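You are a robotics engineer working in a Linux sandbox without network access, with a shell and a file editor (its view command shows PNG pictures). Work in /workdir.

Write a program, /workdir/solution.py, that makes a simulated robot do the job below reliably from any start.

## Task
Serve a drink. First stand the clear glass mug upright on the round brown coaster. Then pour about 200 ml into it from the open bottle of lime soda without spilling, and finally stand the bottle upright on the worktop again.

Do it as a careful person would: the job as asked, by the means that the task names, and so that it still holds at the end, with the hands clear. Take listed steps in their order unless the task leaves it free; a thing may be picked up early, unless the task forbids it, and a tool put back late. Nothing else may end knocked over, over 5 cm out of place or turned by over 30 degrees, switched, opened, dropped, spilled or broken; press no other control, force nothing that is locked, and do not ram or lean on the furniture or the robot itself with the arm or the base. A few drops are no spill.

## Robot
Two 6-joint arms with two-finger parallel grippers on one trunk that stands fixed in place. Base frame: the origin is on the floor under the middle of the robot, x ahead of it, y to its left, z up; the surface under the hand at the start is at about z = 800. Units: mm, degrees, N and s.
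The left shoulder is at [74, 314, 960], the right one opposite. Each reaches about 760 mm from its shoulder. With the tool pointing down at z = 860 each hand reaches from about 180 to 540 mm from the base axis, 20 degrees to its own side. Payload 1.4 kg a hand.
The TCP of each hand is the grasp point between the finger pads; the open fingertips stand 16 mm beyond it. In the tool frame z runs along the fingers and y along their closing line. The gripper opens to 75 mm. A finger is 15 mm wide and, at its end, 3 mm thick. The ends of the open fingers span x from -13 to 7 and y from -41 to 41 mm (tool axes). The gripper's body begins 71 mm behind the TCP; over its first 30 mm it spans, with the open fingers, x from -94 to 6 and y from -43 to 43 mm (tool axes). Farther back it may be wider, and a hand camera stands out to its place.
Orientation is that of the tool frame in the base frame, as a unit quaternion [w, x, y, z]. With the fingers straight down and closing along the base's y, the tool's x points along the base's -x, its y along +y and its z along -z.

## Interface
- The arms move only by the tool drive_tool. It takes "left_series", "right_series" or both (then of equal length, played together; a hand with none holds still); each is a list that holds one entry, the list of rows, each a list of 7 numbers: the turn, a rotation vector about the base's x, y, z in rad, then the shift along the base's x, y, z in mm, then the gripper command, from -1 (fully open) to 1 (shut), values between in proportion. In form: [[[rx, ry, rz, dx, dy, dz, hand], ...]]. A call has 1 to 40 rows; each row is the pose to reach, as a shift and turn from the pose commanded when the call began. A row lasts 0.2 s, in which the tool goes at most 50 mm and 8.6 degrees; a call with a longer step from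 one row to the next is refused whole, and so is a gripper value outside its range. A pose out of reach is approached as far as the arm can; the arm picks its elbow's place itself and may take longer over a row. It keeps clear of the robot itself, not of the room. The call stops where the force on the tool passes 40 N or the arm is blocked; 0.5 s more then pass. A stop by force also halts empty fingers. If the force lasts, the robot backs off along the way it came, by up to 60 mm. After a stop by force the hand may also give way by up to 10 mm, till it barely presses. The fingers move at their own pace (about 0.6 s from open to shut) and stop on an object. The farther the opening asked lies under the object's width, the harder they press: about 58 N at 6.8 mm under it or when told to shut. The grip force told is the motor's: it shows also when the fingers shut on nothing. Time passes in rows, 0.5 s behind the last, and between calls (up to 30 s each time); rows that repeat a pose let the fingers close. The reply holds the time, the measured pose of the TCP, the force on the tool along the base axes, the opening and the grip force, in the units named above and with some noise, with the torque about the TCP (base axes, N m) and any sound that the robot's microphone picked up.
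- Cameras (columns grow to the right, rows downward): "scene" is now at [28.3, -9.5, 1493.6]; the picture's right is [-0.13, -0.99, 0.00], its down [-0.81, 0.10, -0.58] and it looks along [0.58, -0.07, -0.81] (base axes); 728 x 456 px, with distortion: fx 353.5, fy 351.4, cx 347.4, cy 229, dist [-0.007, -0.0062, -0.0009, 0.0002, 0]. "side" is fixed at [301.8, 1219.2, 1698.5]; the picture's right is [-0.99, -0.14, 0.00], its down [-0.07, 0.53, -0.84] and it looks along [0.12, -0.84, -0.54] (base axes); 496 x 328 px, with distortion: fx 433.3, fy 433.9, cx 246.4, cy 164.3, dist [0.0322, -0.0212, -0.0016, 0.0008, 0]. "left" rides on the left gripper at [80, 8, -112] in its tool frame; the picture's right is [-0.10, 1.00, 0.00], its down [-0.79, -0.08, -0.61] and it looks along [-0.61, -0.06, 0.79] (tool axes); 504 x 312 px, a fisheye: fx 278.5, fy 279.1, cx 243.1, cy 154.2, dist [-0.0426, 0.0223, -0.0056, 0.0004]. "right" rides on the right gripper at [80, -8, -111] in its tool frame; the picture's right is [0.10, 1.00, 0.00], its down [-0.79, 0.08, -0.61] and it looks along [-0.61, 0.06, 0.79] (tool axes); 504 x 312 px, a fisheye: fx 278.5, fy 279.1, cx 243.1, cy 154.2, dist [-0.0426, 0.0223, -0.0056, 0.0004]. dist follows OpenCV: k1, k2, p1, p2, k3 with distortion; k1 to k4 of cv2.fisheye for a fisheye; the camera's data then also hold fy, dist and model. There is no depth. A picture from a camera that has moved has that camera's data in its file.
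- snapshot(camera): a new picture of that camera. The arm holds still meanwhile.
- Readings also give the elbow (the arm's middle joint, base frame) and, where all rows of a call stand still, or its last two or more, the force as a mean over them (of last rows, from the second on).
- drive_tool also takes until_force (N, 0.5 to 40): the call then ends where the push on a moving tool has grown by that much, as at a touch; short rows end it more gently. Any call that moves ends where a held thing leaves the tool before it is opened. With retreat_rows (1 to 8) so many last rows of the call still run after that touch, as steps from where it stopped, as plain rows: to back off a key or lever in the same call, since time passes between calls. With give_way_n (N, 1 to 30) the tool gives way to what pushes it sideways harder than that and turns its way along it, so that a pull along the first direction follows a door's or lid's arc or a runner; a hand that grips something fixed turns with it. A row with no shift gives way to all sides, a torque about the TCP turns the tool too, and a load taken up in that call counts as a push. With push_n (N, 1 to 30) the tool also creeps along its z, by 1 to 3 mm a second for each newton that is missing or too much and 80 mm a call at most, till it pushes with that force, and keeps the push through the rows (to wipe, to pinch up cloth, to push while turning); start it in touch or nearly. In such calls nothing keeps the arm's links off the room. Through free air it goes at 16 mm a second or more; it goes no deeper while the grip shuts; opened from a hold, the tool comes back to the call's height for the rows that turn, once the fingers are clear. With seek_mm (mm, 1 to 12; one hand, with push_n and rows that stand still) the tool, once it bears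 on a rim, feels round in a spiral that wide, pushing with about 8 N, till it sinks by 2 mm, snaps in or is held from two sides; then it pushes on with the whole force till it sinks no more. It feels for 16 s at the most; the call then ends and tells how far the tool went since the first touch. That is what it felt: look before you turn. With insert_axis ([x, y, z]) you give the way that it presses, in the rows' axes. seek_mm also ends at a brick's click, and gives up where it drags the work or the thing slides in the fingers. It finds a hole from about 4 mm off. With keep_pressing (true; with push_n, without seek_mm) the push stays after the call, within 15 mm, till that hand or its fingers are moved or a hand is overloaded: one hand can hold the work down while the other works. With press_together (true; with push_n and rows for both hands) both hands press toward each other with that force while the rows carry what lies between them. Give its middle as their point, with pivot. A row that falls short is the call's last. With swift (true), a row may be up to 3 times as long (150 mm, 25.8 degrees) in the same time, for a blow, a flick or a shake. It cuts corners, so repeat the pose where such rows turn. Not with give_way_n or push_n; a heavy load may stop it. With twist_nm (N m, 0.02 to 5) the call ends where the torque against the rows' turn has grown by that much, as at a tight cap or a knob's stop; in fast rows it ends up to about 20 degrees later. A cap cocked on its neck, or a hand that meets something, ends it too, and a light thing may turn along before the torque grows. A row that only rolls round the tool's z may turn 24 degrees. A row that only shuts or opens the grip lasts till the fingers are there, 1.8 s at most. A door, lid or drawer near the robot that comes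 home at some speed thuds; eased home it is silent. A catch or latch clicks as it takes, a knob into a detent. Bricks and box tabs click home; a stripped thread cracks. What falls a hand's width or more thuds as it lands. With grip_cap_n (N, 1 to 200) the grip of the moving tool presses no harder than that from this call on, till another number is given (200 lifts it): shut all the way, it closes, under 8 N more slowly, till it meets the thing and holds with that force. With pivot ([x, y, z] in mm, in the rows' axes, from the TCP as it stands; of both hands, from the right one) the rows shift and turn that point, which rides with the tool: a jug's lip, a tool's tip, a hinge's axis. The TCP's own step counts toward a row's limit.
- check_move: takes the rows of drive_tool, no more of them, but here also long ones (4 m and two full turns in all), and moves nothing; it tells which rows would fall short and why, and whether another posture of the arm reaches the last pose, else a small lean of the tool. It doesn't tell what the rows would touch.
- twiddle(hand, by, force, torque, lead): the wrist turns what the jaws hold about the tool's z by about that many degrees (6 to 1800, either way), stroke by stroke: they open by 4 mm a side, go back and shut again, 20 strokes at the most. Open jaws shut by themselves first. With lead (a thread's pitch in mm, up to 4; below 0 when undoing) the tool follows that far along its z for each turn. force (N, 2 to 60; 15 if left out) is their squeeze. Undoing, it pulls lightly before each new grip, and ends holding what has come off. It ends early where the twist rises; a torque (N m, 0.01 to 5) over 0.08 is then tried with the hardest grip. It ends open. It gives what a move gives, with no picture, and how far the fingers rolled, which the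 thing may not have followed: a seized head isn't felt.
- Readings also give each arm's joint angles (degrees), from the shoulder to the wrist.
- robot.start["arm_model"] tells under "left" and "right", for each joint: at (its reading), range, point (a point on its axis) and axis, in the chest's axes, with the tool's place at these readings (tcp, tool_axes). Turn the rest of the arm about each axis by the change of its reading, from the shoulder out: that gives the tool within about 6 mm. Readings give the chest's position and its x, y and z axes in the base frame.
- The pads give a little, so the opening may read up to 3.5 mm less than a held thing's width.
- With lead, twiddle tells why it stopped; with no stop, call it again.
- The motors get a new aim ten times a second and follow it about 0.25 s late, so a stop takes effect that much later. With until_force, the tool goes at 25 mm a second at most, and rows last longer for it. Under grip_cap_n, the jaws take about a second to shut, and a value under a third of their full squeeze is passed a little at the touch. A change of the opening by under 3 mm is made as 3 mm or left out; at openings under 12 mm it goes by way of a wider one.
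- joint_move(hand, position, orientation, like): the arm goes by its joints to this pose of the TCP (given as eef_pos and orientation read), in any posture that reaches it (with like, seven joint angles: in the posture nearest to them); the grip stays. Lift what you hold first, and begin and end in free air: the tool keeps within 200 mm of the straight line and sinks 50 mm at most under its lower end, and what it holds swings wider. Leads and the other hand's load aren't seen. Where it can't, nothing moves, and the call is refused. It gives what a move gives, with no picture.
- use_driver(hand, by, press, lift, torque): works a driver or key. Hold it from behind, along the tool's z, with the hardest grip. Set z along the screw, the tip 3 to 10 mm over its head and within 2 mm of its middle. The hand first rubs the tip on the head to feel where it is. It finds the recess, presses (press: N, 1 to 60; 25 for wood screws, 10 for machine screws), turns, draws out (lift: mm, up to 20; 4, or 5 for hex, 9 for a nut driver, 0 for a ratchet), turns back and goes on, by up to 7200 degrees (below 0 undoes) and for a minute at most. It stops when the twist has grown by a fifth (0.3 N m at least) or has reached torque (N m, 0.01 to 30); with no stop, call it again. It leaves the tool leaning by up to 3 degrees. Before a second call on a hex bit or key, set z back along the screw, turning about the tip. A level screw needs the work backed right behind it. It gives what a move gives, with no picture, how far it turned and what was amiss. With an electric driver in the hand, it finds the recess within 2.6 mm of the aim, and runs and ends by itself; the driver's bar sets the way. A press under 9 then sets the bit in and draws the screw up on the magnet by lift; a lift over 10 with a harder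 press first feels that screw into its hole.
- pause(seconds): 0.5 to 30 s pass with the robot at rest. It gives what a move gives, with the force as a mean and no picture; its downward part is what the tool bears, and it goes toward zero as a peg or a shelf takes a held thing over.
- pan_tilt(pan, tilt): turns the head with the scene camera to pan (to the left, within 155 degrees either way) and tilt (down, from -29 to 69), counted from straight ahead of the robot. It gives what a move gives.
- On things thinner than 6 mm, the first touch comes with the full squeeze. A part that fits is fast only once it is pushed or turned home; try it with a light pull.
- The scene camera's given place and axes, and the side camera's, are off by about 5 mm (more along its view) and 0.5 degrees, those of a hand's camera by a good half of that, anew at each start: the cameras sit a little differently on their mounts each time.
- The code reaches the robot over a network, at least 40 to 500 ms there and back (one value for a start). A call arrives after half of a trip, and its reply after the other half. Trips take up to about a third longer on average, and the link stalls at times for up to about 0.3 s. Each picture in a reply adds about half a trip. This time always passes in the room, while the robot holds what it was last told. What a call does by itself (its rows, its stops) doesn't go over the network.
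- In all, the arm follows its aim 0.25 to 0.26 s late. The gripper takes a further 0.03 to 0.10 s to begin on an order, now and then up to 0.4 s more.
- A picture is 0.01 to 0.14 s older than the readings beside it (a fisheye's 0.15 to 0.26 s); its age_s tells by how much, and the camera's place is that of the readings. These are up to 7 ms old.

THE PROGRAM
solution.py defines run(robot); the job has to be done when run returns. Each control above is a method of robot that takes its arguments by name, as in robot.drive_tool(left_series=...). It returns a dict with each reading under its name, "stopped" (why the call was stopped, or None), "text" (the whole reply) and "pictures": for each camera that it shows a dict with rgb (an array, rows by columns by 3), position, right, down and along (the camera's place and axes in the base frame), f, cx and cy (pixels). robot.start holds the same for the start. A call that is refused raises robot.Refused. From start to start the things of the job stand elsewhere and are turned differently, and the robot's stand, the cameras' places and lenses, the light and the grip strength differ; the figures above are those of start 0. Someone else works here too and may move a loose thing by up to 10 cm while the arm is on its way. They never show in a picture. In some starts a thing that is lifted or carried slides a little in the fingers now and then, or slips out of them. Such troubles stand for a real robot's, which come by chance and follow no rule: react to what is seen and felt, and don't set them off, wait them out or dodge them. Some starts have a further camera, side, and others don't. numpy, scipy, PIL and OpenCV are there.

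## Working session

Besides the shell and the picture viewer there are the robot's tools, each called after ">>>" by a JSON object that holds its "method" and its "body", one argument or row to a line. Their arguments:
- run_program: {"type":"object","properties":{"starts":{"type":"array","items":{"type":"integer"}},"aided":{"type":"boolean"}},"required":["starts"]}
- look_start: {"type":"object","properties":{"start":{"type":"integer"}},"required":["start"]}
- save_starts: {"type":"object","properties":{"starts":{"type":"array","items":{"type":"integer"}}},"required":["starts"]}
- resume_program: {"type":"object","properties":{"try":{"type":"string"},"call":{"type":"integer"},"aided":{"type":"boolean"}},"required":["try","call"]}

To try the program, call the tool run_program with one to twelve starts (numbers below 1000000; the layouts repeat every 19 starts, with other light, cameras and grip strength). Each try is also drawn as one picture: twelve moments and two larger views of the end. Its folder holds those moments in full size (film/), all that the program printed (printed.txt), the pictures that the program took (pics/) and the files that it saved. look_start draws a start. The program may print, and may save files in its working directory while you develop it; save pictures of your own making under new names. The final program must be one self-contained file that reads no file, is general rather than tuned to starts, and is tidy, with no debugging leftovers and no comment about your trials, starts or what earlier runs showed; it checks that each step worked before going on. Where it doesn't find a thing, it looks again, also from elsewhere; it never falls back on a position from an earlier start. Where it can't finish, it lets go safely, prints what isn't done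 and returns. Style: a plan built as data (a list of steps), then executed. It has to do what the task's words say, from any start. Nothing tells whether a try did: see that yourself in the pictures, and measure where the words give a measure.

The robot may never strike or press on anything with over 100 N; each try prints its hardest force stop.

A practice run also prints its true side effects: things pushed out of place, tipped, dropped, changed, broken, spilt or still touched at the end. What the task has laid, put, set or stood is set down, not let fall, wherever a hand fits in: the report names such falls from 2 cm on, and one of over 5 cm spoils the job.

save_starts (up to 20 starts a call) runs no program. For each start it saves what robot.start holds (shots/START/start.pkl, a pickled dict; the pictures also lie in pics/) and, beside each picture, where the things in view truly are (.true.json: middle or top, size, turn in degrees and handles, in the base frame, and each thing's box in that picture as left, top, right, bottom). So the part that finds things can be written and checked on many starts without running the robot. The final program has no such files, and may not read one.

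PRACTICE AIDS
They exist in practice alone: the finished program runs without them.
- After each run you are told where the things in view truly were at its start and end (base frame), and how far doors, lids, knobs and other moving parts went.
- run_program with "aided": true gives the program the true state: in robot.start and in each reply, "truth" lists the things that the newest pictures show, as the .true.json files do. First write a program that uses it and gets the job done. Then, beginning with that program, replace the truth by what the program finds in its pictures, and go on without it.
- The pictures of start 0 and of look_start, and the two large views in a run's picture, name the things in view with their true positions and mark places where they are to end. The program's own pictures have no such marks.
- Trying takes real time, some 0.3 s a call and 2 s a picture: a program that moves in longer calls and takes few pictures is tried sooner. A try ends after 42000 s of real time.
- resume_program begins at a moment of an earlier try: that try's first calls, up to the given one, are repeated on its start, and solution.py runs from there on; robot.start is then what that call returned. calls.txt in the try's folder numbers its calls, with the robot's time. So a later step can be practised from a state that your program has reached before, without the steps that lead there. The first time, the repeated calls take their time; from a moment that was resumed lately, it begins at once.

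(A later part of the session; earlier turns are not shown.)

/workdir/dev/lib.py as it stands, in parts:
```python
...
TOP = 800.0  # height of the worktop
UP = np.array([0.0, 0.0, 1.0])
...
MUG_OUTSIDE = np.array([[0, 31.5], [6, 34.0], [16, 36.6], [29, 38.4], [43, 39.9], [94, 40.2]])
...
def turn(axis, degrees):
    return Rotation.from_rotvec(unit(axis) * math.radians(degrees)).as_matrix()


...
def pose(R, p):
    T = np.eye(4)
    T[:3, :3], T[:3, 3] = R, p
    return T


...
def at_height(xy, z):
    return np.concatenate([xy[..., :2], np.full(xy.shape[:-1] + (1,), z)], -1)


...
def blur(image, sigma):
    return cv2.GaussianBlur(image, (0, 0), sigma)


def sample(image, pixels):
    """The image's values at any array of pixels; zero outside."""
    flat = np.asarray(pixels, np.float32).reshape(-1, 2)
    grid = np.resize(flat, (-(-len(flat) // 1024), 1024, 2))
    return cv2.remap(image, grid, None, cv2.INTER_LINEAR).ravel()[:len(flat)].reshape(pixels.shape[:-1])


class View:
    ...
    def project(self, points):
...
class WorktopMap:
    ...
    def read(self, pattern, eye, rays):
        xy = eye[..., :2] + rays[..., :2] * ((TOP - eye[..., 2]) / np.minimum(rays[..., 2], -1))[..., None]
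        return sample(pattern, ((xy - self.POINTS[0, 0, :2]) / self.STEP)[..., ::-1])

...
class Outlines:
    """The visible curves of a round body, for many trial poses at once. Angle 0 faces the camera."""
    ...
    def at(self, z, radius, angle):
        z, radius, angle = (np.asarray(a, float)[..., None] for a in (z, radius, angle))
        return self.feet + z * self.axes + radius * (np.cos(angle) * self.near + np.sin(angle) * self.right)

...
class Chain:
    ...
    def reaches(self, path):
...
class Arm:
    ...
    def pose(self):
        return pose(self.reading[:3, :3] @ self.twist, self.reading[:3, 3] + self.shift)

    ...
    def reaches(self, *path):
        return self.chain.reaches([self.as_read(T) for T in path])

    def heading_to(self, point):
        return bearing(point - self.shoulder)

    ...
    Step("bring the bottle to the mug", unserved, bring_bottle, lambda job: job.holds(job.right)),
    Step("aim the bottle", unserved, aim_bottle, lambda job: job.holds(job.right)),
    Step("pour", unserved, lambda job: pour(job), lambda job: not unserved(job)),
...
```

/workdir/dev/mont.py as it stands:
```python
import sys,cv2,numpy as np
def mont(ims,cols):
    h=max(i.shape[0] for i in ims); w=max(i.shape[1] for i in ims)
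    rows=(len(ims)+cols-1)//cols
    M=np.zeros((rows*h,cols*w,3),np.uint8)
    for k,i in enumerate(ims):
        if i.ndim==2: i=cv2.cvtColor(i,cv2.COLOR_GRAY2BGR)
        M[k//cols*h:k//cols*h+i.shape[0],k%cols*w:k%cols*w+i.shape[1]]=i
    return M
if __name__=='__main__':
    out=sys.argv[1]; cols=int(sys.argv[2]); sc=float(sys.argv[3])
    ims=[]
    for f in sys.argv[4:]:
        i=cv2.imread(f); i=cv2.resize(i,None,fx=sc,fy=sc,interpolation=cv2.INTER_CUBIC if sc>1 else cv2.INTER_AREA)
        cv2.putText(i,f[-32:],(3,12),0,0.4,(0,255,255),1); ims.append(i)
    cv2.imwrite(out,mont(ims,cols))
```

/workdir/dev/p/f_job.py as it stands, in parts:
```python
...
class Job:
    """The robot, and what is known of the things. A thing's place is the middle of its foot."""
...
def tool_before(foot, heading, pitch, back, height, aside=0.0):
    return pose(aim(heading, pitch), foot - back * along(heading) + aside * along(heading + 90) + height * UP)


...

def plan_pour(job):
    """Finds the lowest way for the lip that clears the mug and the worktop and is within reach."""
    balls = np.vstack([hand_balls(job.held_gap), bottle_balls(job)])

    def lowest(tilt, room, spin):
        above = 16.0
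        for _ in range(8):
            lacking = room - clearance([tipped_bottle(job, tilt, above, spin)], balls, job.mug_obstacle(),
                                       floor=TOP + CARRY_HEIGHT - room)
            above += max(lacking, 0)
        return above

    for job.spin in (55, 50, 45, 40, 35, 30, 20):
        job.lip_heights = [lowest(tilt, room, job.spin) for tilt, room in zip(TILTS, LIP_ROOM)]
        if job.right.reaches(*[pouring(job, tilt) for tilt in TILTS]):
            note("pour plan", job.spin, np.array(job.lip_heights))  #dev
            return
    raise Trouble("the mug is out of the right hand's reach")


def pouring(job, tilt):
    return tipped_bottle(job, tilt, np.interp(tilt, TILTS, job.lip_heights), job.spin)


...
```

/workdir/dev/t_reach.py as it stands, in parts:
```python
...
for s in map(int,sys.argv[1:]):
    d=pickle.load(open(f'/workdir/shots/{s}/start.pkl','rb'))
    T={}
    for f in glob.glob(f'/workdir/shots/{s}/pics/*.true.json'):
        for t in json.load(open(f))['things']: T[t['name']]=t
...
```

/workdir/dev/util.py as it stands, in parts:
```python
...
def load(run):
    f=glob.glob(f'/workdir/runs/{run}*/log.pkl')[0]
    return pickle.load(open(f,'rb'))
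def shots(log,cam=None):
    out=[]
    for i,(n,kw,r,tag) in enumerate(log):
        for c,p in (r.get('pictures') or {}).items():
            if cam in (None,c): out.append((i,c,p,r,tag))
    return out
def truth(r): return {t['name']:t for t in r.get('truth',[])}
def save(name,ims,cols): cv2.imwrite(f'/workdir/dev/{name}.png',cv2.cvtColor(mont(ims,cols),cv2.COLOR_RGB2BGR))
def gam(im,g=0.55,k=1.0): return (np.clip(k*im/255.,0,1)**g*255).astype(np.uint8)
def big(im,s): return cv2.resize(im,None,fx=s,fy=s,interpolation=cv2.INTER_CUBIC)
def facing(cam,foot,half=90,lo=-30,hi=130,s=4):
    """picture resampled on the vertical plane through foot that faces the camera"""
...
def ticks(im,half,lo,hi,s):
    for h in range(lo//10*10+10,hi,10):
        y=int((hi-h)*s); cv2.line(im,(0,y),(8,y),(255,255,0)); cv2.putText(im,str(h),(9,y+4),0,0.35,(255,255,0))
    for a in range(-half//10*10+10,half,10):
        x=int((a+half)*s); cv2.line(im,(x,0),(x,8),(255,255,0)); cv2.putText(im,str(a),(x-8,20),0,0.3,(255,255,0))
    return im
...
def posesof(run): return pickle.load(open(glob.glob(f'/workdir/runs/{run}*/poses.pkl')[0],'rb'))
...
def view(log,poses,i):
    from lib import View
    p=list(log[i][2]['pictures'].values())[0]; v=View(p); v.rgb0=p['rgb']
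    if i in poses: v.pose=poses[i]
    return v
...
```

>>> {"method": "run_program", "body": {
  "starts": [0],
  "aided": true
}}

```text
start 0: the program ran to its end; ended at 198 s after 107 calls; force stops 0; side effects: none; picture: runs/007_start0/film.png
truly, at the start (base frame, mm): glass mug middle [596.0, 353.0, 847.0], turned 87.0 degrees; coaster middle [460.0, 65.0, 803.0], turned -48.0 degrees; bottle of lime soda middle [453.0, -174.0, 907.0], turned -36.0 degrees; main worktop top [725.0, 0.0, 800.0], turned 0.0 degrees; top drawer middle [545.0, -280.0, 636.0], slid to 0.0 (shut 0.0, open 360.0); bottle cap middle [700.0, -170.0, 808.0], turned 0.0 degrees; grey and yellow cloth middle [807.0, -417.0, 825.0], its own corners [[796.0, -466.0, 804.0], [922.0, -407.0, 805.0], [877.0, -529.0, 805.0], [644.0, -424.0, 806.0]], 34% lying open; kitchen scale tare button middle [694.0, 435.0, 819.0], slid to -0.0 (shut 0.0, open 2.0)
truly, at the end (base frame, mm): glass mug middle [465.0, 73.0, 853.0], turned 47.0 degrees; coaster middle [460.0, 65.0, 803.0], turned -48.0 degrees; bottle of lime soda middle [457.0, -171.0, 907.0], turned -32.0 degrees; main worktop top [725.0, 0.0, 800.0], turned 0.0 degrees
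truly, parts that move: top drawer slides from 0 (shut) to 360 (open) mm: 0 at the start, 0 to 0 on the way, 0 at the end; kitchen scale tare button slides from 0 (shut) to 2 (open) mm: -0 at the start, -0 to -0 on the way, -0 at the end; kettle switch turns from 0 (shut) to 14 (open) degrees: 0 at the start, 0 to 0 on the way, 0 at the end; electric kettle lid turns from 0 (shut) to 82 (open) degrees: -0 at the start, -0 to -0 on the way, -0 at the end
```

```bash
cd /workdir/dev; grep L1 /workdir/runs/007_start0/notes.txt | cut -c1-170; cat /workdir/runs/007_start0/printed.txt; cat > v1.py <<'EOF'
from util import *; from lib import *
run=sys.argv[1]; log=load(run); poses=posesof(run)
S=[s for s in shots(log,'left') if s[4] in('pour','aim the bottle')]
ims=[]; t=0; clock=[]
for e in log: t=e[2].get('clock',t); clock.append(t)
for i,c,p,r,tag in S[int(sys.argv[2]):int(sys.argv[3])]:
    b=truth(r).get('bottle of lime soda',{})
    im=big(gam(p['rgb'][::-1,::-1],0.7)[60:280,185:335],1.65).copy(); cv2.putText(im,f"{i} t={clock[i]:.0f} tilt {b.get('tilt')}",(5,15),0,0.5,(255,255,0)); ims.append(im)
save('m1',ims,6)
EOF
python v1.py 007 3 21
```

```text
  1     0 L1 == clear the view
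  5     9 L1 == find the mug, the coaster and the bottle
  7    11 L1 coaster [465.3 78.1 800.0] 0.86
  7    11 L1 bottle [459.7 -165.4 800.0] 0.43
  7    11 L1 mug [603.9 359.1 800.0] 0.75 [517.3 56.1 806.0] 0.44
  8    14 L1 == reach for the mug
 11    20 L1 align 0.64 20279 True
 11    20 L1 left twist [-0.5 2.3 -3.5] shift [5.1 19.8 0.3]
 11    20 L1 mug [606.5 350.8 800.0] 0.73
 13    24 L1 align 0.58 9505 True
 13    24 L1 left twist [-0.4 2.9 -3.4] shift [6.2 20.1 -3.7]
 13    24 L1 mug [605.8 349.8 800.0] 0.62
 13    24 L1 handle 84.00 (np.float64(84.0), np.float32(0.9217819)) (np.float64(84.0), np.float32(0.8906833))
 15    27 L1 last look [-3.8 0.8 1.5] 0.43
 15    27 L1 == pick up the mug
 18    35 L1 gap 6.60
 19    38 L1 == stand the mug on the coaster
 21    44 L1 align 0.48 7870 True
 21    44 L1 left twist [-0.8 2.6 -2.7] shift [7.7 22.0 -6.1]
 22    44 L1 coaster [463.0 75.8 800.0] 0.58
 29    60 L1 == look at the mug on the coaster
 31    63 L1 align 0.56 10295 True
 31    63 L1 left twist [0.5 2.2 -3.6] shift [2.7 19.2 -2.3]
 31    63 L1 coaster [466.2 75.6 800.0] 0.49
 31    63 L1 mug [349.2 19.2 800.0] 0.42 [459.4 71.6 806.0] 0.61
 31    63 L1 == reach for the bottle
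 34    70 L1 align 0.67 11650 True
 34    70 L1 right twist [0.2 -2.6 -2.5] shift [3.7 8.8 7.5]
 34    70 L1 bottle [462.1 -162.6 800.0] 0.83
 36    75 L1 bottle seen off [-4.2 -2.1 0.9] [-0.6 -0.6] 0.84
 38    77 L1 bottle seen off [-0.5 1.8 0.8] [-1.6 -0.6] 0.79
 40    79 L1 bottle seen off [-0.6 -0.2 -0.6] [-1.1 -0.2] 0.77
 40    79 L1 == pick up the bottle
 45    90 L1 gap 59.70
 48    93 L1 == bring the bottle to the mug
 48    93 L1 pour plan 55 [142.0 139.1 128.7 112.1 84.2 61.2 50.6 43.0 37.4 30.7 24.2 20.7 18.1]
 52   106 L1 == aim the bottle
 54   106 L1 mug off [-1.0 -0.6 0.0] 0.58
 54   106 L1 bottle off [-8.7 10.4 -2.1] [-11.7 0.0 6.1] [0.9 -6.2 0.0] 0.48
 54   106 L1 pour plan 55 [142.0 139.9 129.1 111.7 85.6 61.2 50.6 45.4 42.6 39.4 36.0 32.9 29.9]
 57   110 L1 mug off [0.8 -0.1 0.0] 0.59
 57   110 L1 bottle off [0.4 -0.4 0.0] [0.3 0.3 -0.9] [-0.3 0.5 0.0] 0.50
 57   110 L1 pour plan 55 [142.0 139.8 129.1 111.7 85.5 61.2 50.6 44.5 41.7 38.4 35.1 32.1 29.1]
 57   110 L1 == pour
 96   162 L1 == stand the bottle on the worktop
104   186 L1 == draw the hands clear
```

View /workdir/dev/m1.png

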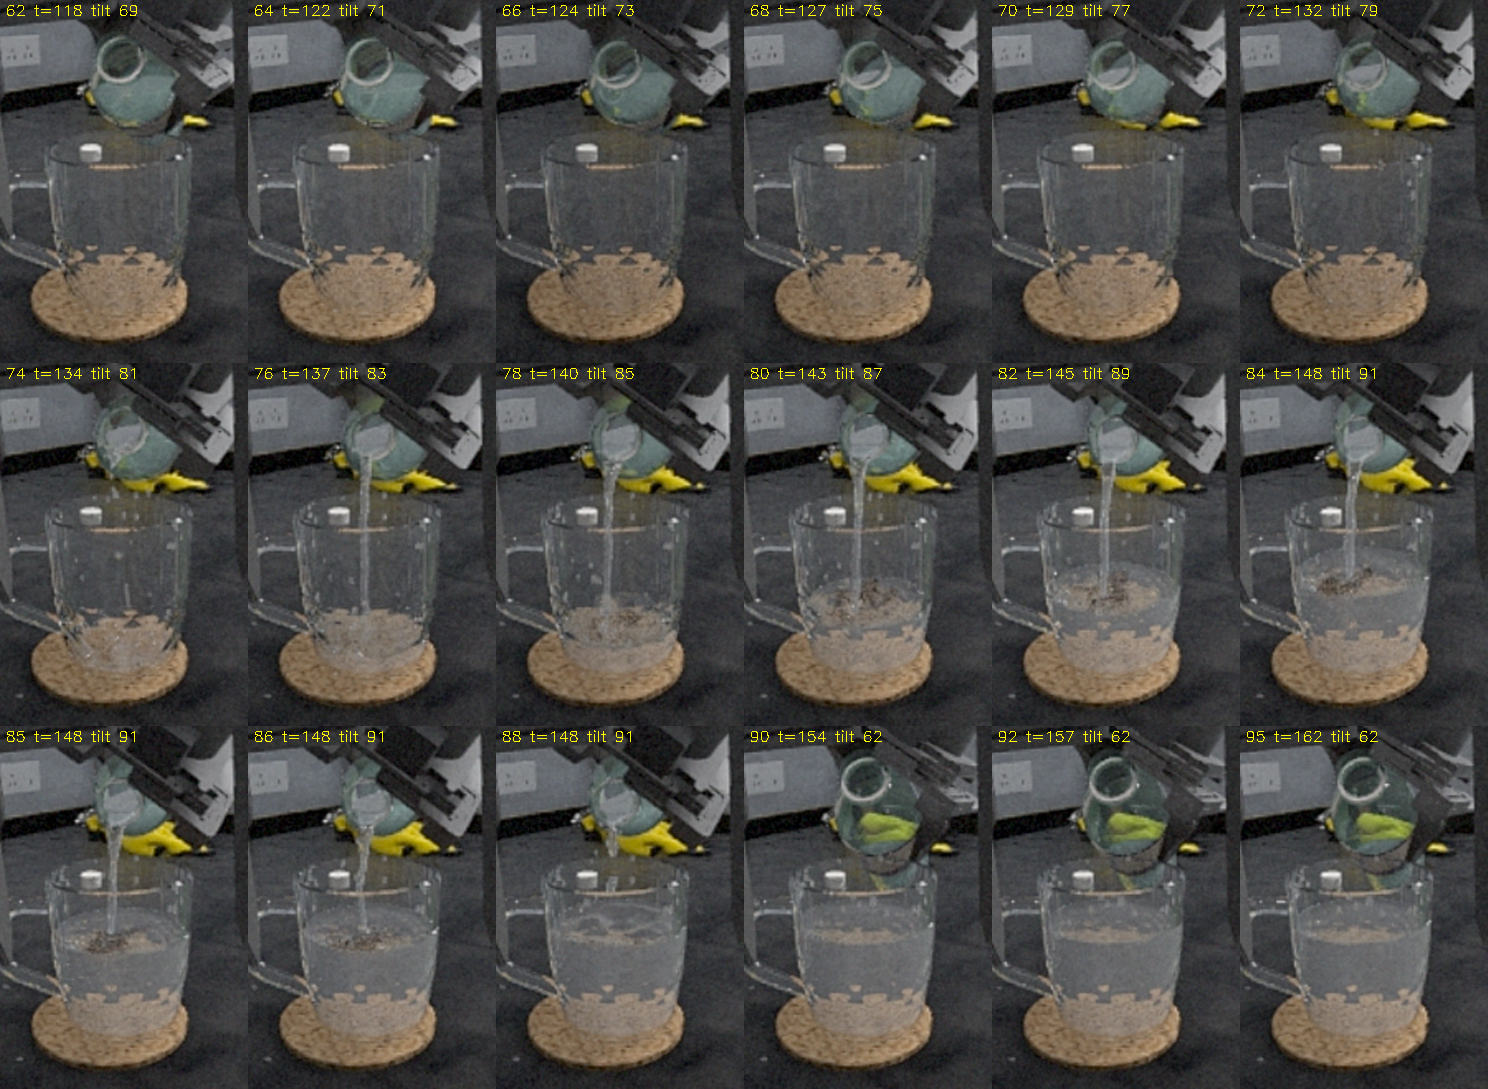

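```bash
cd /workdir/dev; cat > v2.py <<'EOF'
from util import *; from lib import *
run=sys.argv[1]; log=load(run); P=posesof(run)
S=[s for s in shots(log,'left') if s[4] in('pour','aim the bottle')]
idx=[s[0] for s in S]; ref=view(log,P,idx[3])
t=truth(log[idx[3]][2])['glass mug']
foot=np.array(eval(sys.argv[2]))
ims=[]
for i in eval(sys.argv[3]):
    v=view(log,P,i); v.rgb=v.rgb0
    im,to=facing(v,foot,55,-25,115,3); ims.append(ticks(gam(im,0.7),55,-25,115,3))
    print(i,np.median(v.grey[20:120,150:350]),np.median(ref.grey[20:120,150:350]))
for i in eval(sys.argv[3]):
    v=view(log,P,i); d=blur(v.grey,0.8)-blur(ref.grey,0.8); v.rgb=np.clip(128+3*d,0,255).astype(np.uint8)[...,None].repeat(3,2)
    im,to=facing(v,foot,55,-25,115,3); ims.append(ticks(im,55,-25,115,3))
save('m1',ims,len(ims)//2)
EOF
python v2.py 007 "[459.2,71,806.]" "[76,80,84,95]"
```

```text
76 29.0 31.0
80 30.666666 31.0
84 31.333334 31.0
95 30.333334 31.0
```

View /workdir/dev/m1.png

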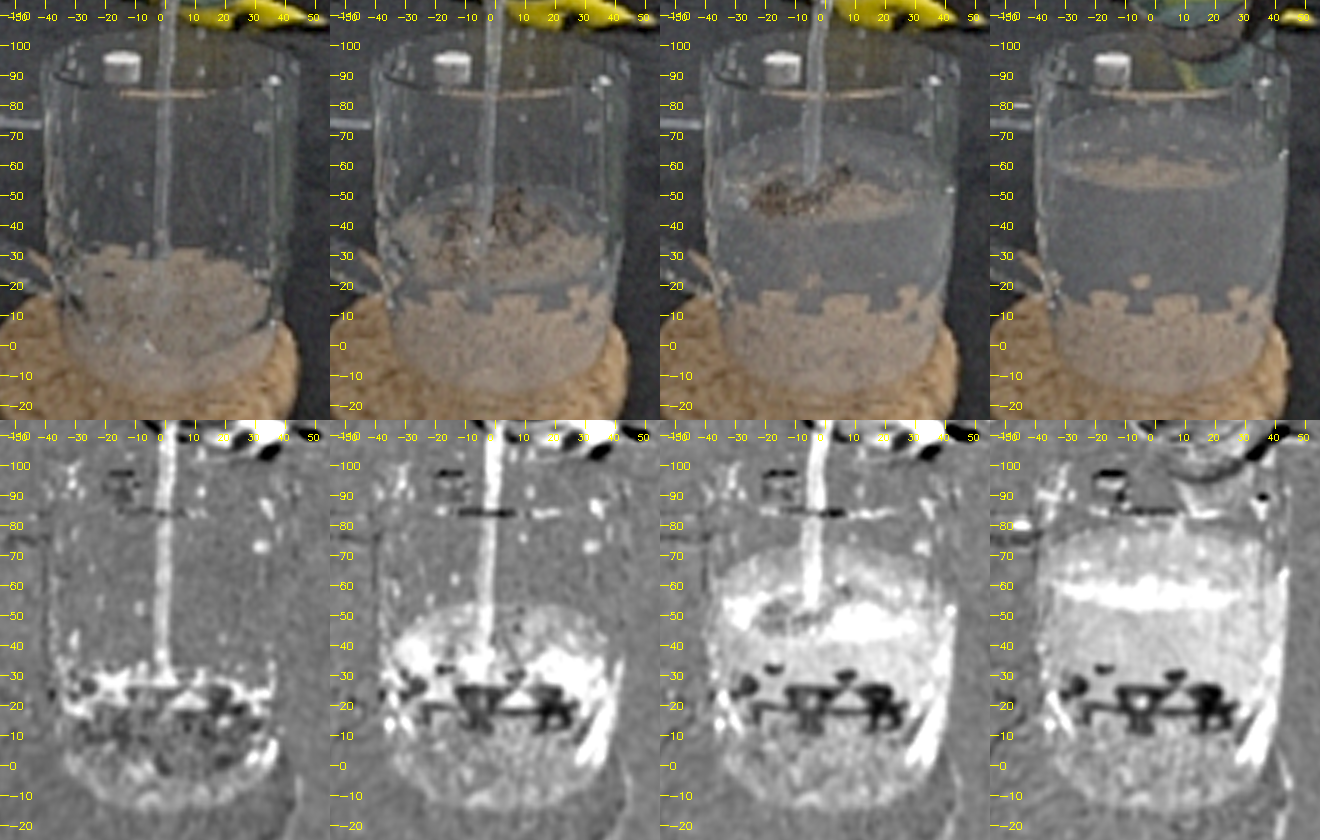

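```bash
cd /workdir/dev; cat > a8.py <<'EOF'
from util import *; from lib import *
import matplotlib
EOF
python a8.py; cat > a8.py <<'EOF'
from util import *; from lib import *
run=sys.argv[1]; log=load(run); P=posesof(run)
S=[s for s in shots(log,'left') if s[4] in('pour','aim the bottle')]
idx=[s[0] for s in S]; ref=view(log,P,idx[3]); foot=np.array(eval(sys.argv[2]))
hs=np.arange(4,94,3.)
print('   ',hs.astype(int))
for i in idx[4:]:
    v=view(log,P,i); sh=Outlines(v,foot[None],UP)
    D=v.light-ref.light
    A=np.radians(np.r_[125:236:5])
    r=np.interp(hs,*MUG_OUTSIDE.T)-3
    pts=np.array([sh.at(h,rr,A)[0] for h,rr in zip(hs,r)])
    p=np.median(sample(D,v.project(pts)),1)
    print(i,' '.join('%3d'%(100*x) for x in p))
EOF
python a8.py 007 "[459.2,71,806.]"
```

```text
    [ 4  7 10 13 16 19 22 25 28 31 34 37 40 43 46 49 52 55 58 61 64 67 70 73 76 79 82 85 88 91]
64   0   0   0  -1   0   0  -1   0  -1   0   0   0   0   0   0   0  -2  -2   0   0  -2  -2   0  -1   0   1   0   0   0   0
66   4   4   4   3   4   2   4   2   4   3   2   2   2   2   2   3   0   2   3   2   2   3   4   4   3   4   4   3   2   2
68   1   0   1   0   0   1   0   2   0   1   0   2   1   0   0   1   0   0   0   0   1   1   0   1   2   3   1   0   0   1
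70   0   0  -3  -1   1   0   0   0   1   0   0   0   1   0   0   0  -1  -1   0  -2   0   0   0   0   0   1   1   0   0   0
72   1   1   0   1   1   0   0   1   1   3   2   0   2   1   1   2   1   0   0   1   1   2   3   1   0   2   0   0   2   1
74   9   5   2   5   2   1   3   2   2   5   1   1   2   3   3   1   0   0   2   2   0   1   2   0   2   2   3   2   1   2
76   7   6  20  37  30   6   5   6   2   2   1   6   2   2   2   3   0   0   3   2   2   2   5   3   2   4   5   3   2   2
78   2  -1   0  40  52  34  29  21   8   1   4   2   4   3   4   5   2   3   3   2   3   3   3   3   3   3   5   4   2   1
80   0 -12   6  30  42  45  45  34  28  30  31  25  11   3   2   4   1   0   1   1   2   1   2   0   4   3   0   2   0   0
82  -3 -16  -4  27  38  39  42  52  53  49  43  43  35  31  24  18   0  -1   0   0   1   1   1   1   4   1   0   0   0   0
84  -1 -13  -1  23  37  38  39  45  41  43  43  45  35  35  39  34  31  21  20   9   0   1   4   1   5   2   0   2   0   0
85   0 -13   1  25  38  39  40  41  40  40  36  44  50  37  38  38  32  32  27  20   4   1   2   0   8   4   3   3   2   1
86   2 -12  -1  21  35  38  38  41  41  40  38  40  40  34  39  34  32  34  33  27  19   0   2   4   5   2   1   0   2   2
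88   2 -14  -1  25  38  41  39  41  40  40  40  44  47  40  38  40  38  30  28  22  29  16   5   3   4   2   0   1   0   1
90   1 -15  -4  21  33  37  36  39  38  37  35  42  54  55  42  39  33  29  30  33  31  16   4  -1   7   2   7   0  -9  -2
92   2 -14  -3  24  35  38  37  38  38  37  36  42  53  56  52  41  33  31  32  32  29  14   5   0   9   0   3   3  -5  -3
95   0 -15  -3  19  31  36  37  37  36  35  37  42  51  54  53  44  32  28  32  33  29  15   6  -1   9   2   5   5  -3   0Traceback (most recent call last):
  File "/workdir/dev/a8.py", line 2, in <module>
    import matplotlib
ModuleNotFoundError: No module named 'matplotlib'
```

```bash
cd /workdir/dev; cat > a7.py <<'EOF'
from util import *; import lib; from lib import *
lib.note=lambda *a,**k: None
src=open('p/f_job.py').read(); i=src.index('def plan_pour'); k=src.index('def pouring')
for s in range(19):
    d=pickle.load(open(f'/workdir/shots/{s}/start.pkl','rb')); T={}
    for f in glob.glob(f'/workdir/shots/{s}/pics/*.true.json'):
        for t in json.load(open(f))['things']: T[t['name']]=t
    class R: start=d
    j=Job(R); j.coaster=at_height(np.array(T['coaster']['centre']),TOP); j.bottle=np.array([450,-100,800.]); j.mug=j.coaster+6*UP
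    hb=20; j.held=np.linalg.inv(tool_before(j.bottle,hb,62,0,90))@pose(turn(UP,hb),j.bottle); j.held_gap=60
    out=f'{s} {j.coaster[:2]}'
    for dd in (60,75,90):
        j.direction=j.right.heading_to(j.mug)+dd
        exec(src[i:k].replace('(55, 50,','(85,80,75,70,65,60,55, 50,'))
        try: plan_pour(j); out+=f' | {dd}: spin {j.spin} {np.round(j.lip_heights[7:12]).astype(int)} {j.left.reaches(tool_before(j.mug,j.direction-165,36,122,115))}'
        except Trouble: out+=' | none'
    print(out)
EOF
python a7.py
```

```text
pour plan 65 [142.0 140.0 128.1 108.5 83.4 61.2 50.6 43.0 37.4 30.7 26.7 24.0 21.3]
pour plan 75 [142.0 139.6 126.2 102.9 83.5 61.2 50.6 43.0 37.4 30.7 24.2 17.9 16.0]
pour plan 75 [142.0 139.6 126.2 102.9 83.5 61.2 50.6 43.0 37.4 30.7 24.2 17.9 16.0]
0 [460.  65.] | 60: spin 65 [43 37 31 27 24] True | 75: spin 75 [43 37 31 24 18] True | 90: spin 75 [43 37 31 24 18] True
pour plan 40 [142.0 140.7 131.1 116.0 93.9 69.1 60.9 56.4 54.0 51.3 48.2 45.1 42.0]
pour plan 50 [142.0 140.5 130.2 113.8 88.9 62.5 53.8 49.1 46.4 43.4 40.1 37.1 34.0]
pour plan 50 [142.0 140.5 130.2 113.8 88.9 62.5 53.8 49.1 46.4 43.4 40.1 37.1 34.0]
1 [550.  85.] | 60: spin 40 [56 54 51 48 45] True | 75: spin 50 [49 46 43 40 37] True | 90: spin 50 [49 46 43 40 37] True
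pour plan 55 [142.0 140.3 129.6 112.3 85.9 61.2 50.6 45.0 42.2 39.0 35.7 32.8 29.8]
pour plan 65 [142.0 140.0 128.1 108.5 83.4 61.2 50.6 43.0 37.4 30.7 26.7 24.0 21.3]
pour plan 60 [142.0 140.2 128.9 110.6 83.7 60.4 50.2 42.6 37.8 34.5 31.2 28.4 25.6]
2 [498.  78.] | 60: spin 55 [45 42 39 36 33] True | 75: spin 65 [43 37 31 27 24] True | 90: spin 60 [43 38 35 31 28] True
pour plan 50 [142.0 140.5 130.2 113.8 88.9 62.5 53.8 49.1 46.4 43.4 40.1 37.1 34.0]
pour plan 60 [142.0 140.2 128.9 110.6 83.7 60.4 50.2 42.6 37.8 34.5 31.2 28.4 25.6]
pour plan 60 [142.0 140.2 128.9 110.6 83.7 60.4 50.2 42.6 37.8 34.5 31.2 28.4 25.6]
3 [584. -29.] | 60: spin 50 [49 46 43 40 37] True | 75: spin 60 [43 38 35 31 28] True | 90: spin 60 [43 38 35 31 28] True
pour plan 80 [142.0 139.4 125.0 102.7 83.7 60.4 50.2 42.6 37.0 30.3 23.8 17.6 16.0]
pour plan 85 [142.0 139.1 123.7 102.7 83.7 61.2 50.6 43.0 37.4 30.7 24.2 17.9 16.0]
pour plan 85 [142.0 139.1 123.7 102.7 83.7 61.2 50.6 43.0 37.4 30.7 24.2 17.9 16.0]
4 [428. -53.] | 60: spin 80 [43 37 30 24 18] True | 75: spin 85 [43 37 31 24 18] True | 90: spin 85 [43 37 31 24 18] True
pour plan 40 [142.0 140.7 131.1 116.0 93.9 69.1 60.9 56.4 54.0 51.3 48.2 45.1 42.0]
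pour plan 50 [142.0 140.5 130.2 113.8 88.9 62.5 53.8 49.1 46.4 43.4 40.1 37.1 34.0]
pour plan 50 [142.0 140.5 130.2 113.8 88.9 62.5 53.8 49.1 46.4 43.4 40.1 37.1 34.0]
5 [561.  75.] | 60: spin 40 [56 54 51 48 45] True | 75: spin 50 [49 46 43 40 37] True | 90: spin 50 [49 46 43 40 37] True
pour plan 75 [142.0 139.6 126.2 102.9 83.5 61.2 50.6 43.0 37.4 30.7 24.2 17.9 16.0]
pour plan 85 [142.0 139.1 123.7 102.7 83.7 61.2 50.6 43.0 37.4 30.7 24.2 17.9 16.0]
pour plan 85 [142.0 139.1 123.7 102.7 83.7 61.2 50.6 43.0 37.4 30.7 24.2 17.9 16.0]
6 [450. -45.] | 60: spin 75 [43 37 31 24 18] True | 75: spin 85 [43 37 31 24 18] True | 90: spin 85 [43 37 31 24 18] True
pour plan 60 [142.0 140.2 128.9 110.6 83.7 60.4 50.2 42.6 37.8 34.5 31.2 28.4 25.6]
pour plan 70 [142.0 139.8 127.2 106.0 83.0 61.4 50.7 43.1 37.5 30.9 24.3 19.6 17.1]
pour plan 70 [142.0 139.8 127.2 106.0 83.0 61.4 50.7 43.1 37.5 30.9 24.3 19.6 17.1]
7 [468.  77.] | 60: spin 60 [43 38 35 31 28] True | 75: spin 70 [43 37 31 24 20] True | 90: spin 70 [43 37 31 24 20] True
pour plan 75 [142.0 139.6 126.2 102.9 83.5 61.2 50.6 43.0 37.4 30.7 24.2 17.9 16.0]
pour plan 80 [142.0 139.4 125.0 102.7 83.7 60.4 50.2 42.6 37.0 30.3 23.8 17.6 16.0]
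pour plan 85 [142.0 139.1 123.7 102.7 83.7 61.2 50.6 43.0 37.4 30.7 24.2 17.9 16.0]
8 [468. -35.] | 60: spin 75 [43 37 31 24 18] True | 75: spin 80 [43 37 30 24 18] True | 90: spin 85 [43 37 31 24 18] True
pour plan 60 [142.0 140.2 128.9 110.6 83.7 60.4 50.2 42.6 37.8 34.5 31.2 28.4 25.6]
pour plan 70 [142.0 139.8 127.2 106.0 83.0 61.4 50.7 43.1 37.5 30.9 24.3 19.6 17.1]
pour plan 65 [142.0 140.0 128.1 108.5 83.4 61.2 50.6 43.0 37.4 30.7 26.7 24.0 21.3]
9 [ 584. -102.] | 60: spin 60 [43 38 35 31 28] False | 75: spin 70 [43 37 31 24 20] True | 90: spin 65 [43 37 31 27 24] True
pour plan 65 [142.0 140.0 128.1 108.5 83.4 61.2 50.6 43.0 37.4 30.7 26.7 24.0 21.3]
pour plan 70 [142.0 139.8 127.2 106.0 83.0 61.4 50.7 43.1 37.5 30.9 24.3 19.6 17.1]
pour plan 70 [142.0 139.8 127.2 106.0 83.0 61.4 50.7 43.1 37.5 30.9 24.3 19.6 17.1]
10 [453.  79.] | 60: spin 65 [43 37 31 27 24] True | 75: spin 70 [43 37 31 24 20] True | 90: spin 70 [43 37 31 24 20] True
pour plan 20 [142.0 140.9 132.0 119.4 100.5 78.0 70.5 66.4 64.5 62.4 60.0 57.3 54.2]
pour plan 30 [142.0 140.8 131.7 117.4 97.8 74.3 66.5 62.1 60.1 57.7 54.9 52.0 48.8]
11 [619.  92.] | 60: spin 20 [66 65 62 60 57] True | 75: spin 30 [62 60 58 55 52] True | none
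pour plan 85 [142.0 139.1 123.7 102.7 83.7 61.2 50.6 43.0 37.4 30.7 24.2 17.9 16.0]
pour plan 85 [142.0 139.1 123.7 102.7 83.7 61.2 50.6 43.0 37.4 30.7 24.2 17.9 16.0]
pour plan 85 [142.0 139.1 123.7 102.7 83.7 61.2 50.6 43.0 37.4 30.7 24.2 17.9 16.0]
12 [357. -25.] | 60: spin 85 [43 37 31 24 18] True | 75: spin 85 [43 37 31 24 18] True | 90: spin 85 [43 37 31 24 18] True
pour plan 85 [142.0 139.1 123.7 102.7 83.7 61.2 50.6 43.0 37.4 30.7 24.2 17.9 16.0]
pour plan 85 [142.0 139.1 123.7 102.7 83.7 61.2 50.6 43.0 37.4 30.7 24.2 17.9 16.0]
pour plan 85 [142.0 139.1 123.7 102.7 83.7 61.2 50.6 43.0 37.4 30.7 24.2 17.9 16.0]
13 [ 438. -111.] | 60: spin 85 [43 37 31 24 18] True | 75: spin 85 [43 37 31 24 18] True | 90: spin 85 [43 37 31 24 18] True
pour plan 50 [142.0 140.5 130.2 113.8 88.9 62.5 53.8 49.1 46.4 43.4 40.1 37.1 34.0]
pour plan 60 [142.0 140.2 128.9 110.6 83.7 60.4 50.2 42.6 37.8 34.5 31.2 28.4 25.6]
pour plan 60 [142.0 140.2 128.9 110.6 83.7 60.4 50.2 42.6 37.8 34.5 31.2 28.4 25.6]
14 [545.  44.] | 60: spin 50 [49 46 43 40 37] True | 75: spin 60 [43 38 35 31 28] True | 90: spin 60 [43 38 35 31 28] True
pour plan 35 [142.0 140.8 131.5 116.8 96.0 71.9 63.9 59.5 57.3 54.7 51.8 48.7 45.5]
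pour plan 45 [142.0 140.6 130.7 115.0 91.6 66.0 57.5 52.9 50.4 47.5 44.3 41.2 38.1]
pour plan 45 [142.0 140.6 130.7 115.0 91.6 66.0 57.5 52.9 50.4 47.5 44.3 41.2 38.1]
15 [588.  53.] | 60: spin 35 [59 57 55 52 49] True | 75: spin 45 [53 50 47 44 41] True | 90: spin 45 [53 50 47 44 41] True
pour plan 70 [142.0 139.8 127.2 106.0 83.0 61.4 50.7 43.1 37.5 30.9 24.3 19.6 17.1]
pour plan 80 [142.0 139.4 125.0 102.7 83.7 60.4 50.2 42.6 37.0 30.3 23.8 17.6 16.0]
pour plan 80 [142.0 139.4 125.0 102.7 83.7 60.4 50.2 42.6 37.0 30.3 23.8 17.6 16.0]
16 [479.  -8.] | 60: spin 70 [43 37 31 24 20] True | 75: spin 80 [43 37 30 24 18] True | 90: spin 80 [43 37 30 24 18] True
pour plan 70 [142.0 139.8 127.2 106.0 83.0 61.4 50.7 43.1 37.5 30.9 24.3 19.6 17.1]
pour plan 75 [142.0 139.6 126.2 102.9 83.5 61.2 50.6 43.0 37.4 30.7 24.2 17.9 16.0]
pour plan 75 [142.0 139.6 126.2 102.9 83.5 61.2 50.6 43.0 37.4 30.7 24.2 17.9 16.0]
17 [503. -18.] | 60: spin 70 [43 37 31 24 20] True | 75: spin 75 [43 37 31 24 18] True | 90: spin 75 [43 37 31 24 18] True
pour plan 65 [142.0 140.0 128.1 108.5 83.4 61.2 50.6 43.0 37.4 30.7 26.7 24.0 21.3]
pour plan 75 [142.0 139.6 126.2 102.9 83.5 61.2 50.6 43.0 37.4 30.7 24.2 17.9 16.0]
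pour plan 75 [142.0 139.6 126.2 102.9 83.5 61.2 50.6 43.0 37.4 30.7 24.2 17.9 16.0]
18 [530. -45.] | 60: spin 65 [43 37 31 27 24] True | 75: spin 75 [43 37 31 24 18] True | 90: spin 75 [43 37 31 24 18] True
```

```bash
cd /workdir/dev; python - <<'EOF'
from util import *; from lib import *
log=load('007'); P=posesof('007')
ims=[]
for i in (55,56,61,87):
    v=view(log,P,i)
    if v.fisheye: ims.append(big(gam(v.rgb0[::-1,::-1],0.7)[20:280,140:400],1.45))
    else:
        c=v.project(np.array([470,40,900.])).astype(int); ims.append(big(gam(v.rgb0,0.7)[c[1]-65:c[1]+65,c[0]-65:c[0]+65],2.9))
save('m1',ims,4)
EOF
```

```text
(no output)
```

View /workdir/dev/m1.png

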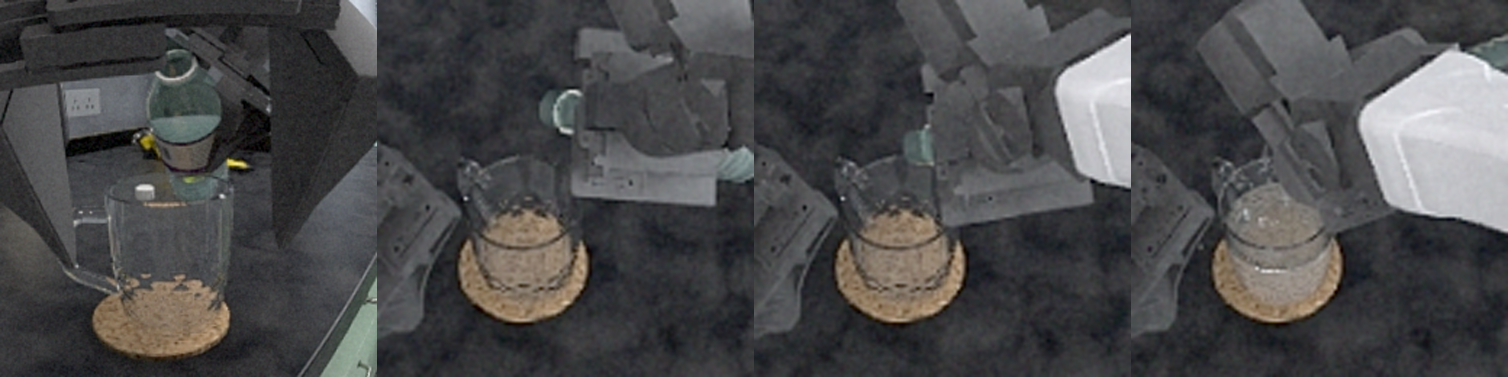

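```bash
cd /workdir/dev; awk '$1>=50 && $1<=104' /workdir/runs/007_start0/notes.txt | grep L2 | cut -c1-120; python - <<'EOF'
from util import *
log=load('007')
for i in range(55,96):
    t=truth(log[i][2]).get('bottle of lime soda')
    if t and i%4==0: print(i,t['centre'],t['tilt'],t['yaw'],t['foot_top_z'])
EOF
```

```text
 50    99 L2 right err [0.7 0.8 1.1] [0.1 -0.3 -0.1] trim [-0.0 0.5 0.1 0.1 0.3 -0.3]
 52   106 L2 right err [-0.6 -0.3 0.1] [-0.1 0.1 0.0] trim [-0.0 0.5 0.1 0.1 0.3 -0.3]
 55   110 L2 right err [-1.0 1.1 -0.2] [0.0 -0.0 0.2] trim [-0.0 0.5 0.1 0.1 0.3 -0.3]
 58   115 L2 right err [-0.4 -0.2 0.9] [0.0 0.1 -0.1] trim [-0.0 0.5 0.1 0.1 0.3 -0.3]
 61   118 L2 right err [0.6 0.4 1.0] [0.1 -0.2 0.1] trim [-0.0 0.5 0.1 0.1 0.3 -0.3]
 64   122 L2 right err [-0.0 -0.1 2.2] [-0.2 -0.2 0.2] trim [-0.0 0.5 0.1 0.1 0.3 -0.3]
 66   124 L2 right err [-0.3 -0.6 0.5] [-0.2 -0.2 -0.1] trim [-0.0 0.5 0.1 0.1 0.3 -0.3]
 68   127 L2 right err [-0.4 -1.6 1.0] [-0.4 0.0 -0.1] trim [-0.0 0.5 0.1 0.1 0.3 -0.3]
 70   129 L2 right err [-0.3 -0.4 0.6] [-0.1 0.0 0.1] trim [-0.0 0.5 0.1 0.1 0.3 -0.3]
 72   132 L2 right err [-1.1 -1.2 0.7] [-0.4 -0.0 0.1] trim [-0.0 0.5 0.1 0.1 0.3 -0.3]
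 74   134 L2 right err [-0.7 -0.3 0.8] [-0.4 0.1 0.3] trim [-0.0 0.5 0.1 0.1 0.3 -0.3]
 76   137 L2 right err [-0.8 -0.7 -0.5] [-0.5 0.2 0.2] trim [-0.0 0.5 0.1 0.1 0.3 -0.3]
 78   140 L2 right err [-0.3 -0.7 -1.0] [-0.2 0.2 0.0] trim [-0.0 0.5 0.1 0.1 0.3 -0.3]
 80   143 L2 right err [-0.2 -1.0 0.1] [-0.3 0.0 -0.0] trim [-0.0 0.5 0.1 0.1 0.3 -0.3]
 82   145 L2 right err [-0.1 -1.4 -0.9] [-0.6 0.3 -0.1] trim [-0.0 0.5 0.1 0.1 0.3 -0.3]
 84   148 L2 right err [0.8 -0.2 0.4] [-0.4 -0.1 0.1] trim [-0.0 0.5 0.1 0.1 0.3 -0.3]
 90   154 L2 right err [2.2 -1.8 -5.2] [-0.7 0.0 -0.0] trim [-0.0 0.5 0.1 0.1 0.3 -0.3]
 97   169 L2 right err [3.2 -0.6 -1.6] [-0.0 -0.8 -0.1] trim [-0.0 0.5 0.1 0.1 0.3 -0.3]
 97   169 L2 room 28 option 1
 98   173 L2 right err [3.3 -1.4 0.7] [-0.2 -0.7 -0.1] trim [-0.0 0.5 0.1 0.1 0.3 -0.3]
 99   175 L2 right err [-1.0 0.5 -1.5] [0.0 0.2 -0.0] trim [0.2 0.2 0.1 0.9 0.2 0.1]
101   180 L2 right err [2.0 2.3 5.9] [0.4 -1.1 0.1] trim [0.2 0.2 0.1 0.9 0.2 0.1]
102   181 L2 right err [1.0 0.3 2.9] [0.2 -0.4 0.1] trim [0.0 0.0 0.0 0.0 0.0 0.0]
104   186 L2 right err [0.7 0.3 0.7] [-0.1 -0.2 0.2] trim [0.0 0.0 0.0 0.0 0.0 0.0]
56 [506.0, -36.0, 922.0] 52 26.0 [829.0, 1016.0]
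60 [509.0, -38.0, 915.0] 69 30.0 [845.0, 984.0]
64 [509.0, -38.0, 917.0] 71 30.0 [850.0, 983.0]
68 [508.0, -40.0, 921.0] 75 29.0 [862.0, 981.0]
72 [509.0, -42.0, 926.0] 79 29.0 [873.0, 979.0]
76 [509.0, -43.0, 929.0] 83 29.0 [883.0, 975.0]
80 [510.0, -43.0, 935.0] 87 28.0 [896.0, 974.0]
84 [510.0, -43.0, 940.0] 91 28.0 [904.0, 977.0]
88 [511.0, -42.0, 941.0] 91 28.0 [904.0, 977.0]
92 [509.0, -36.0, 908.0] 62 30.0 [828.0, 989.0]
```

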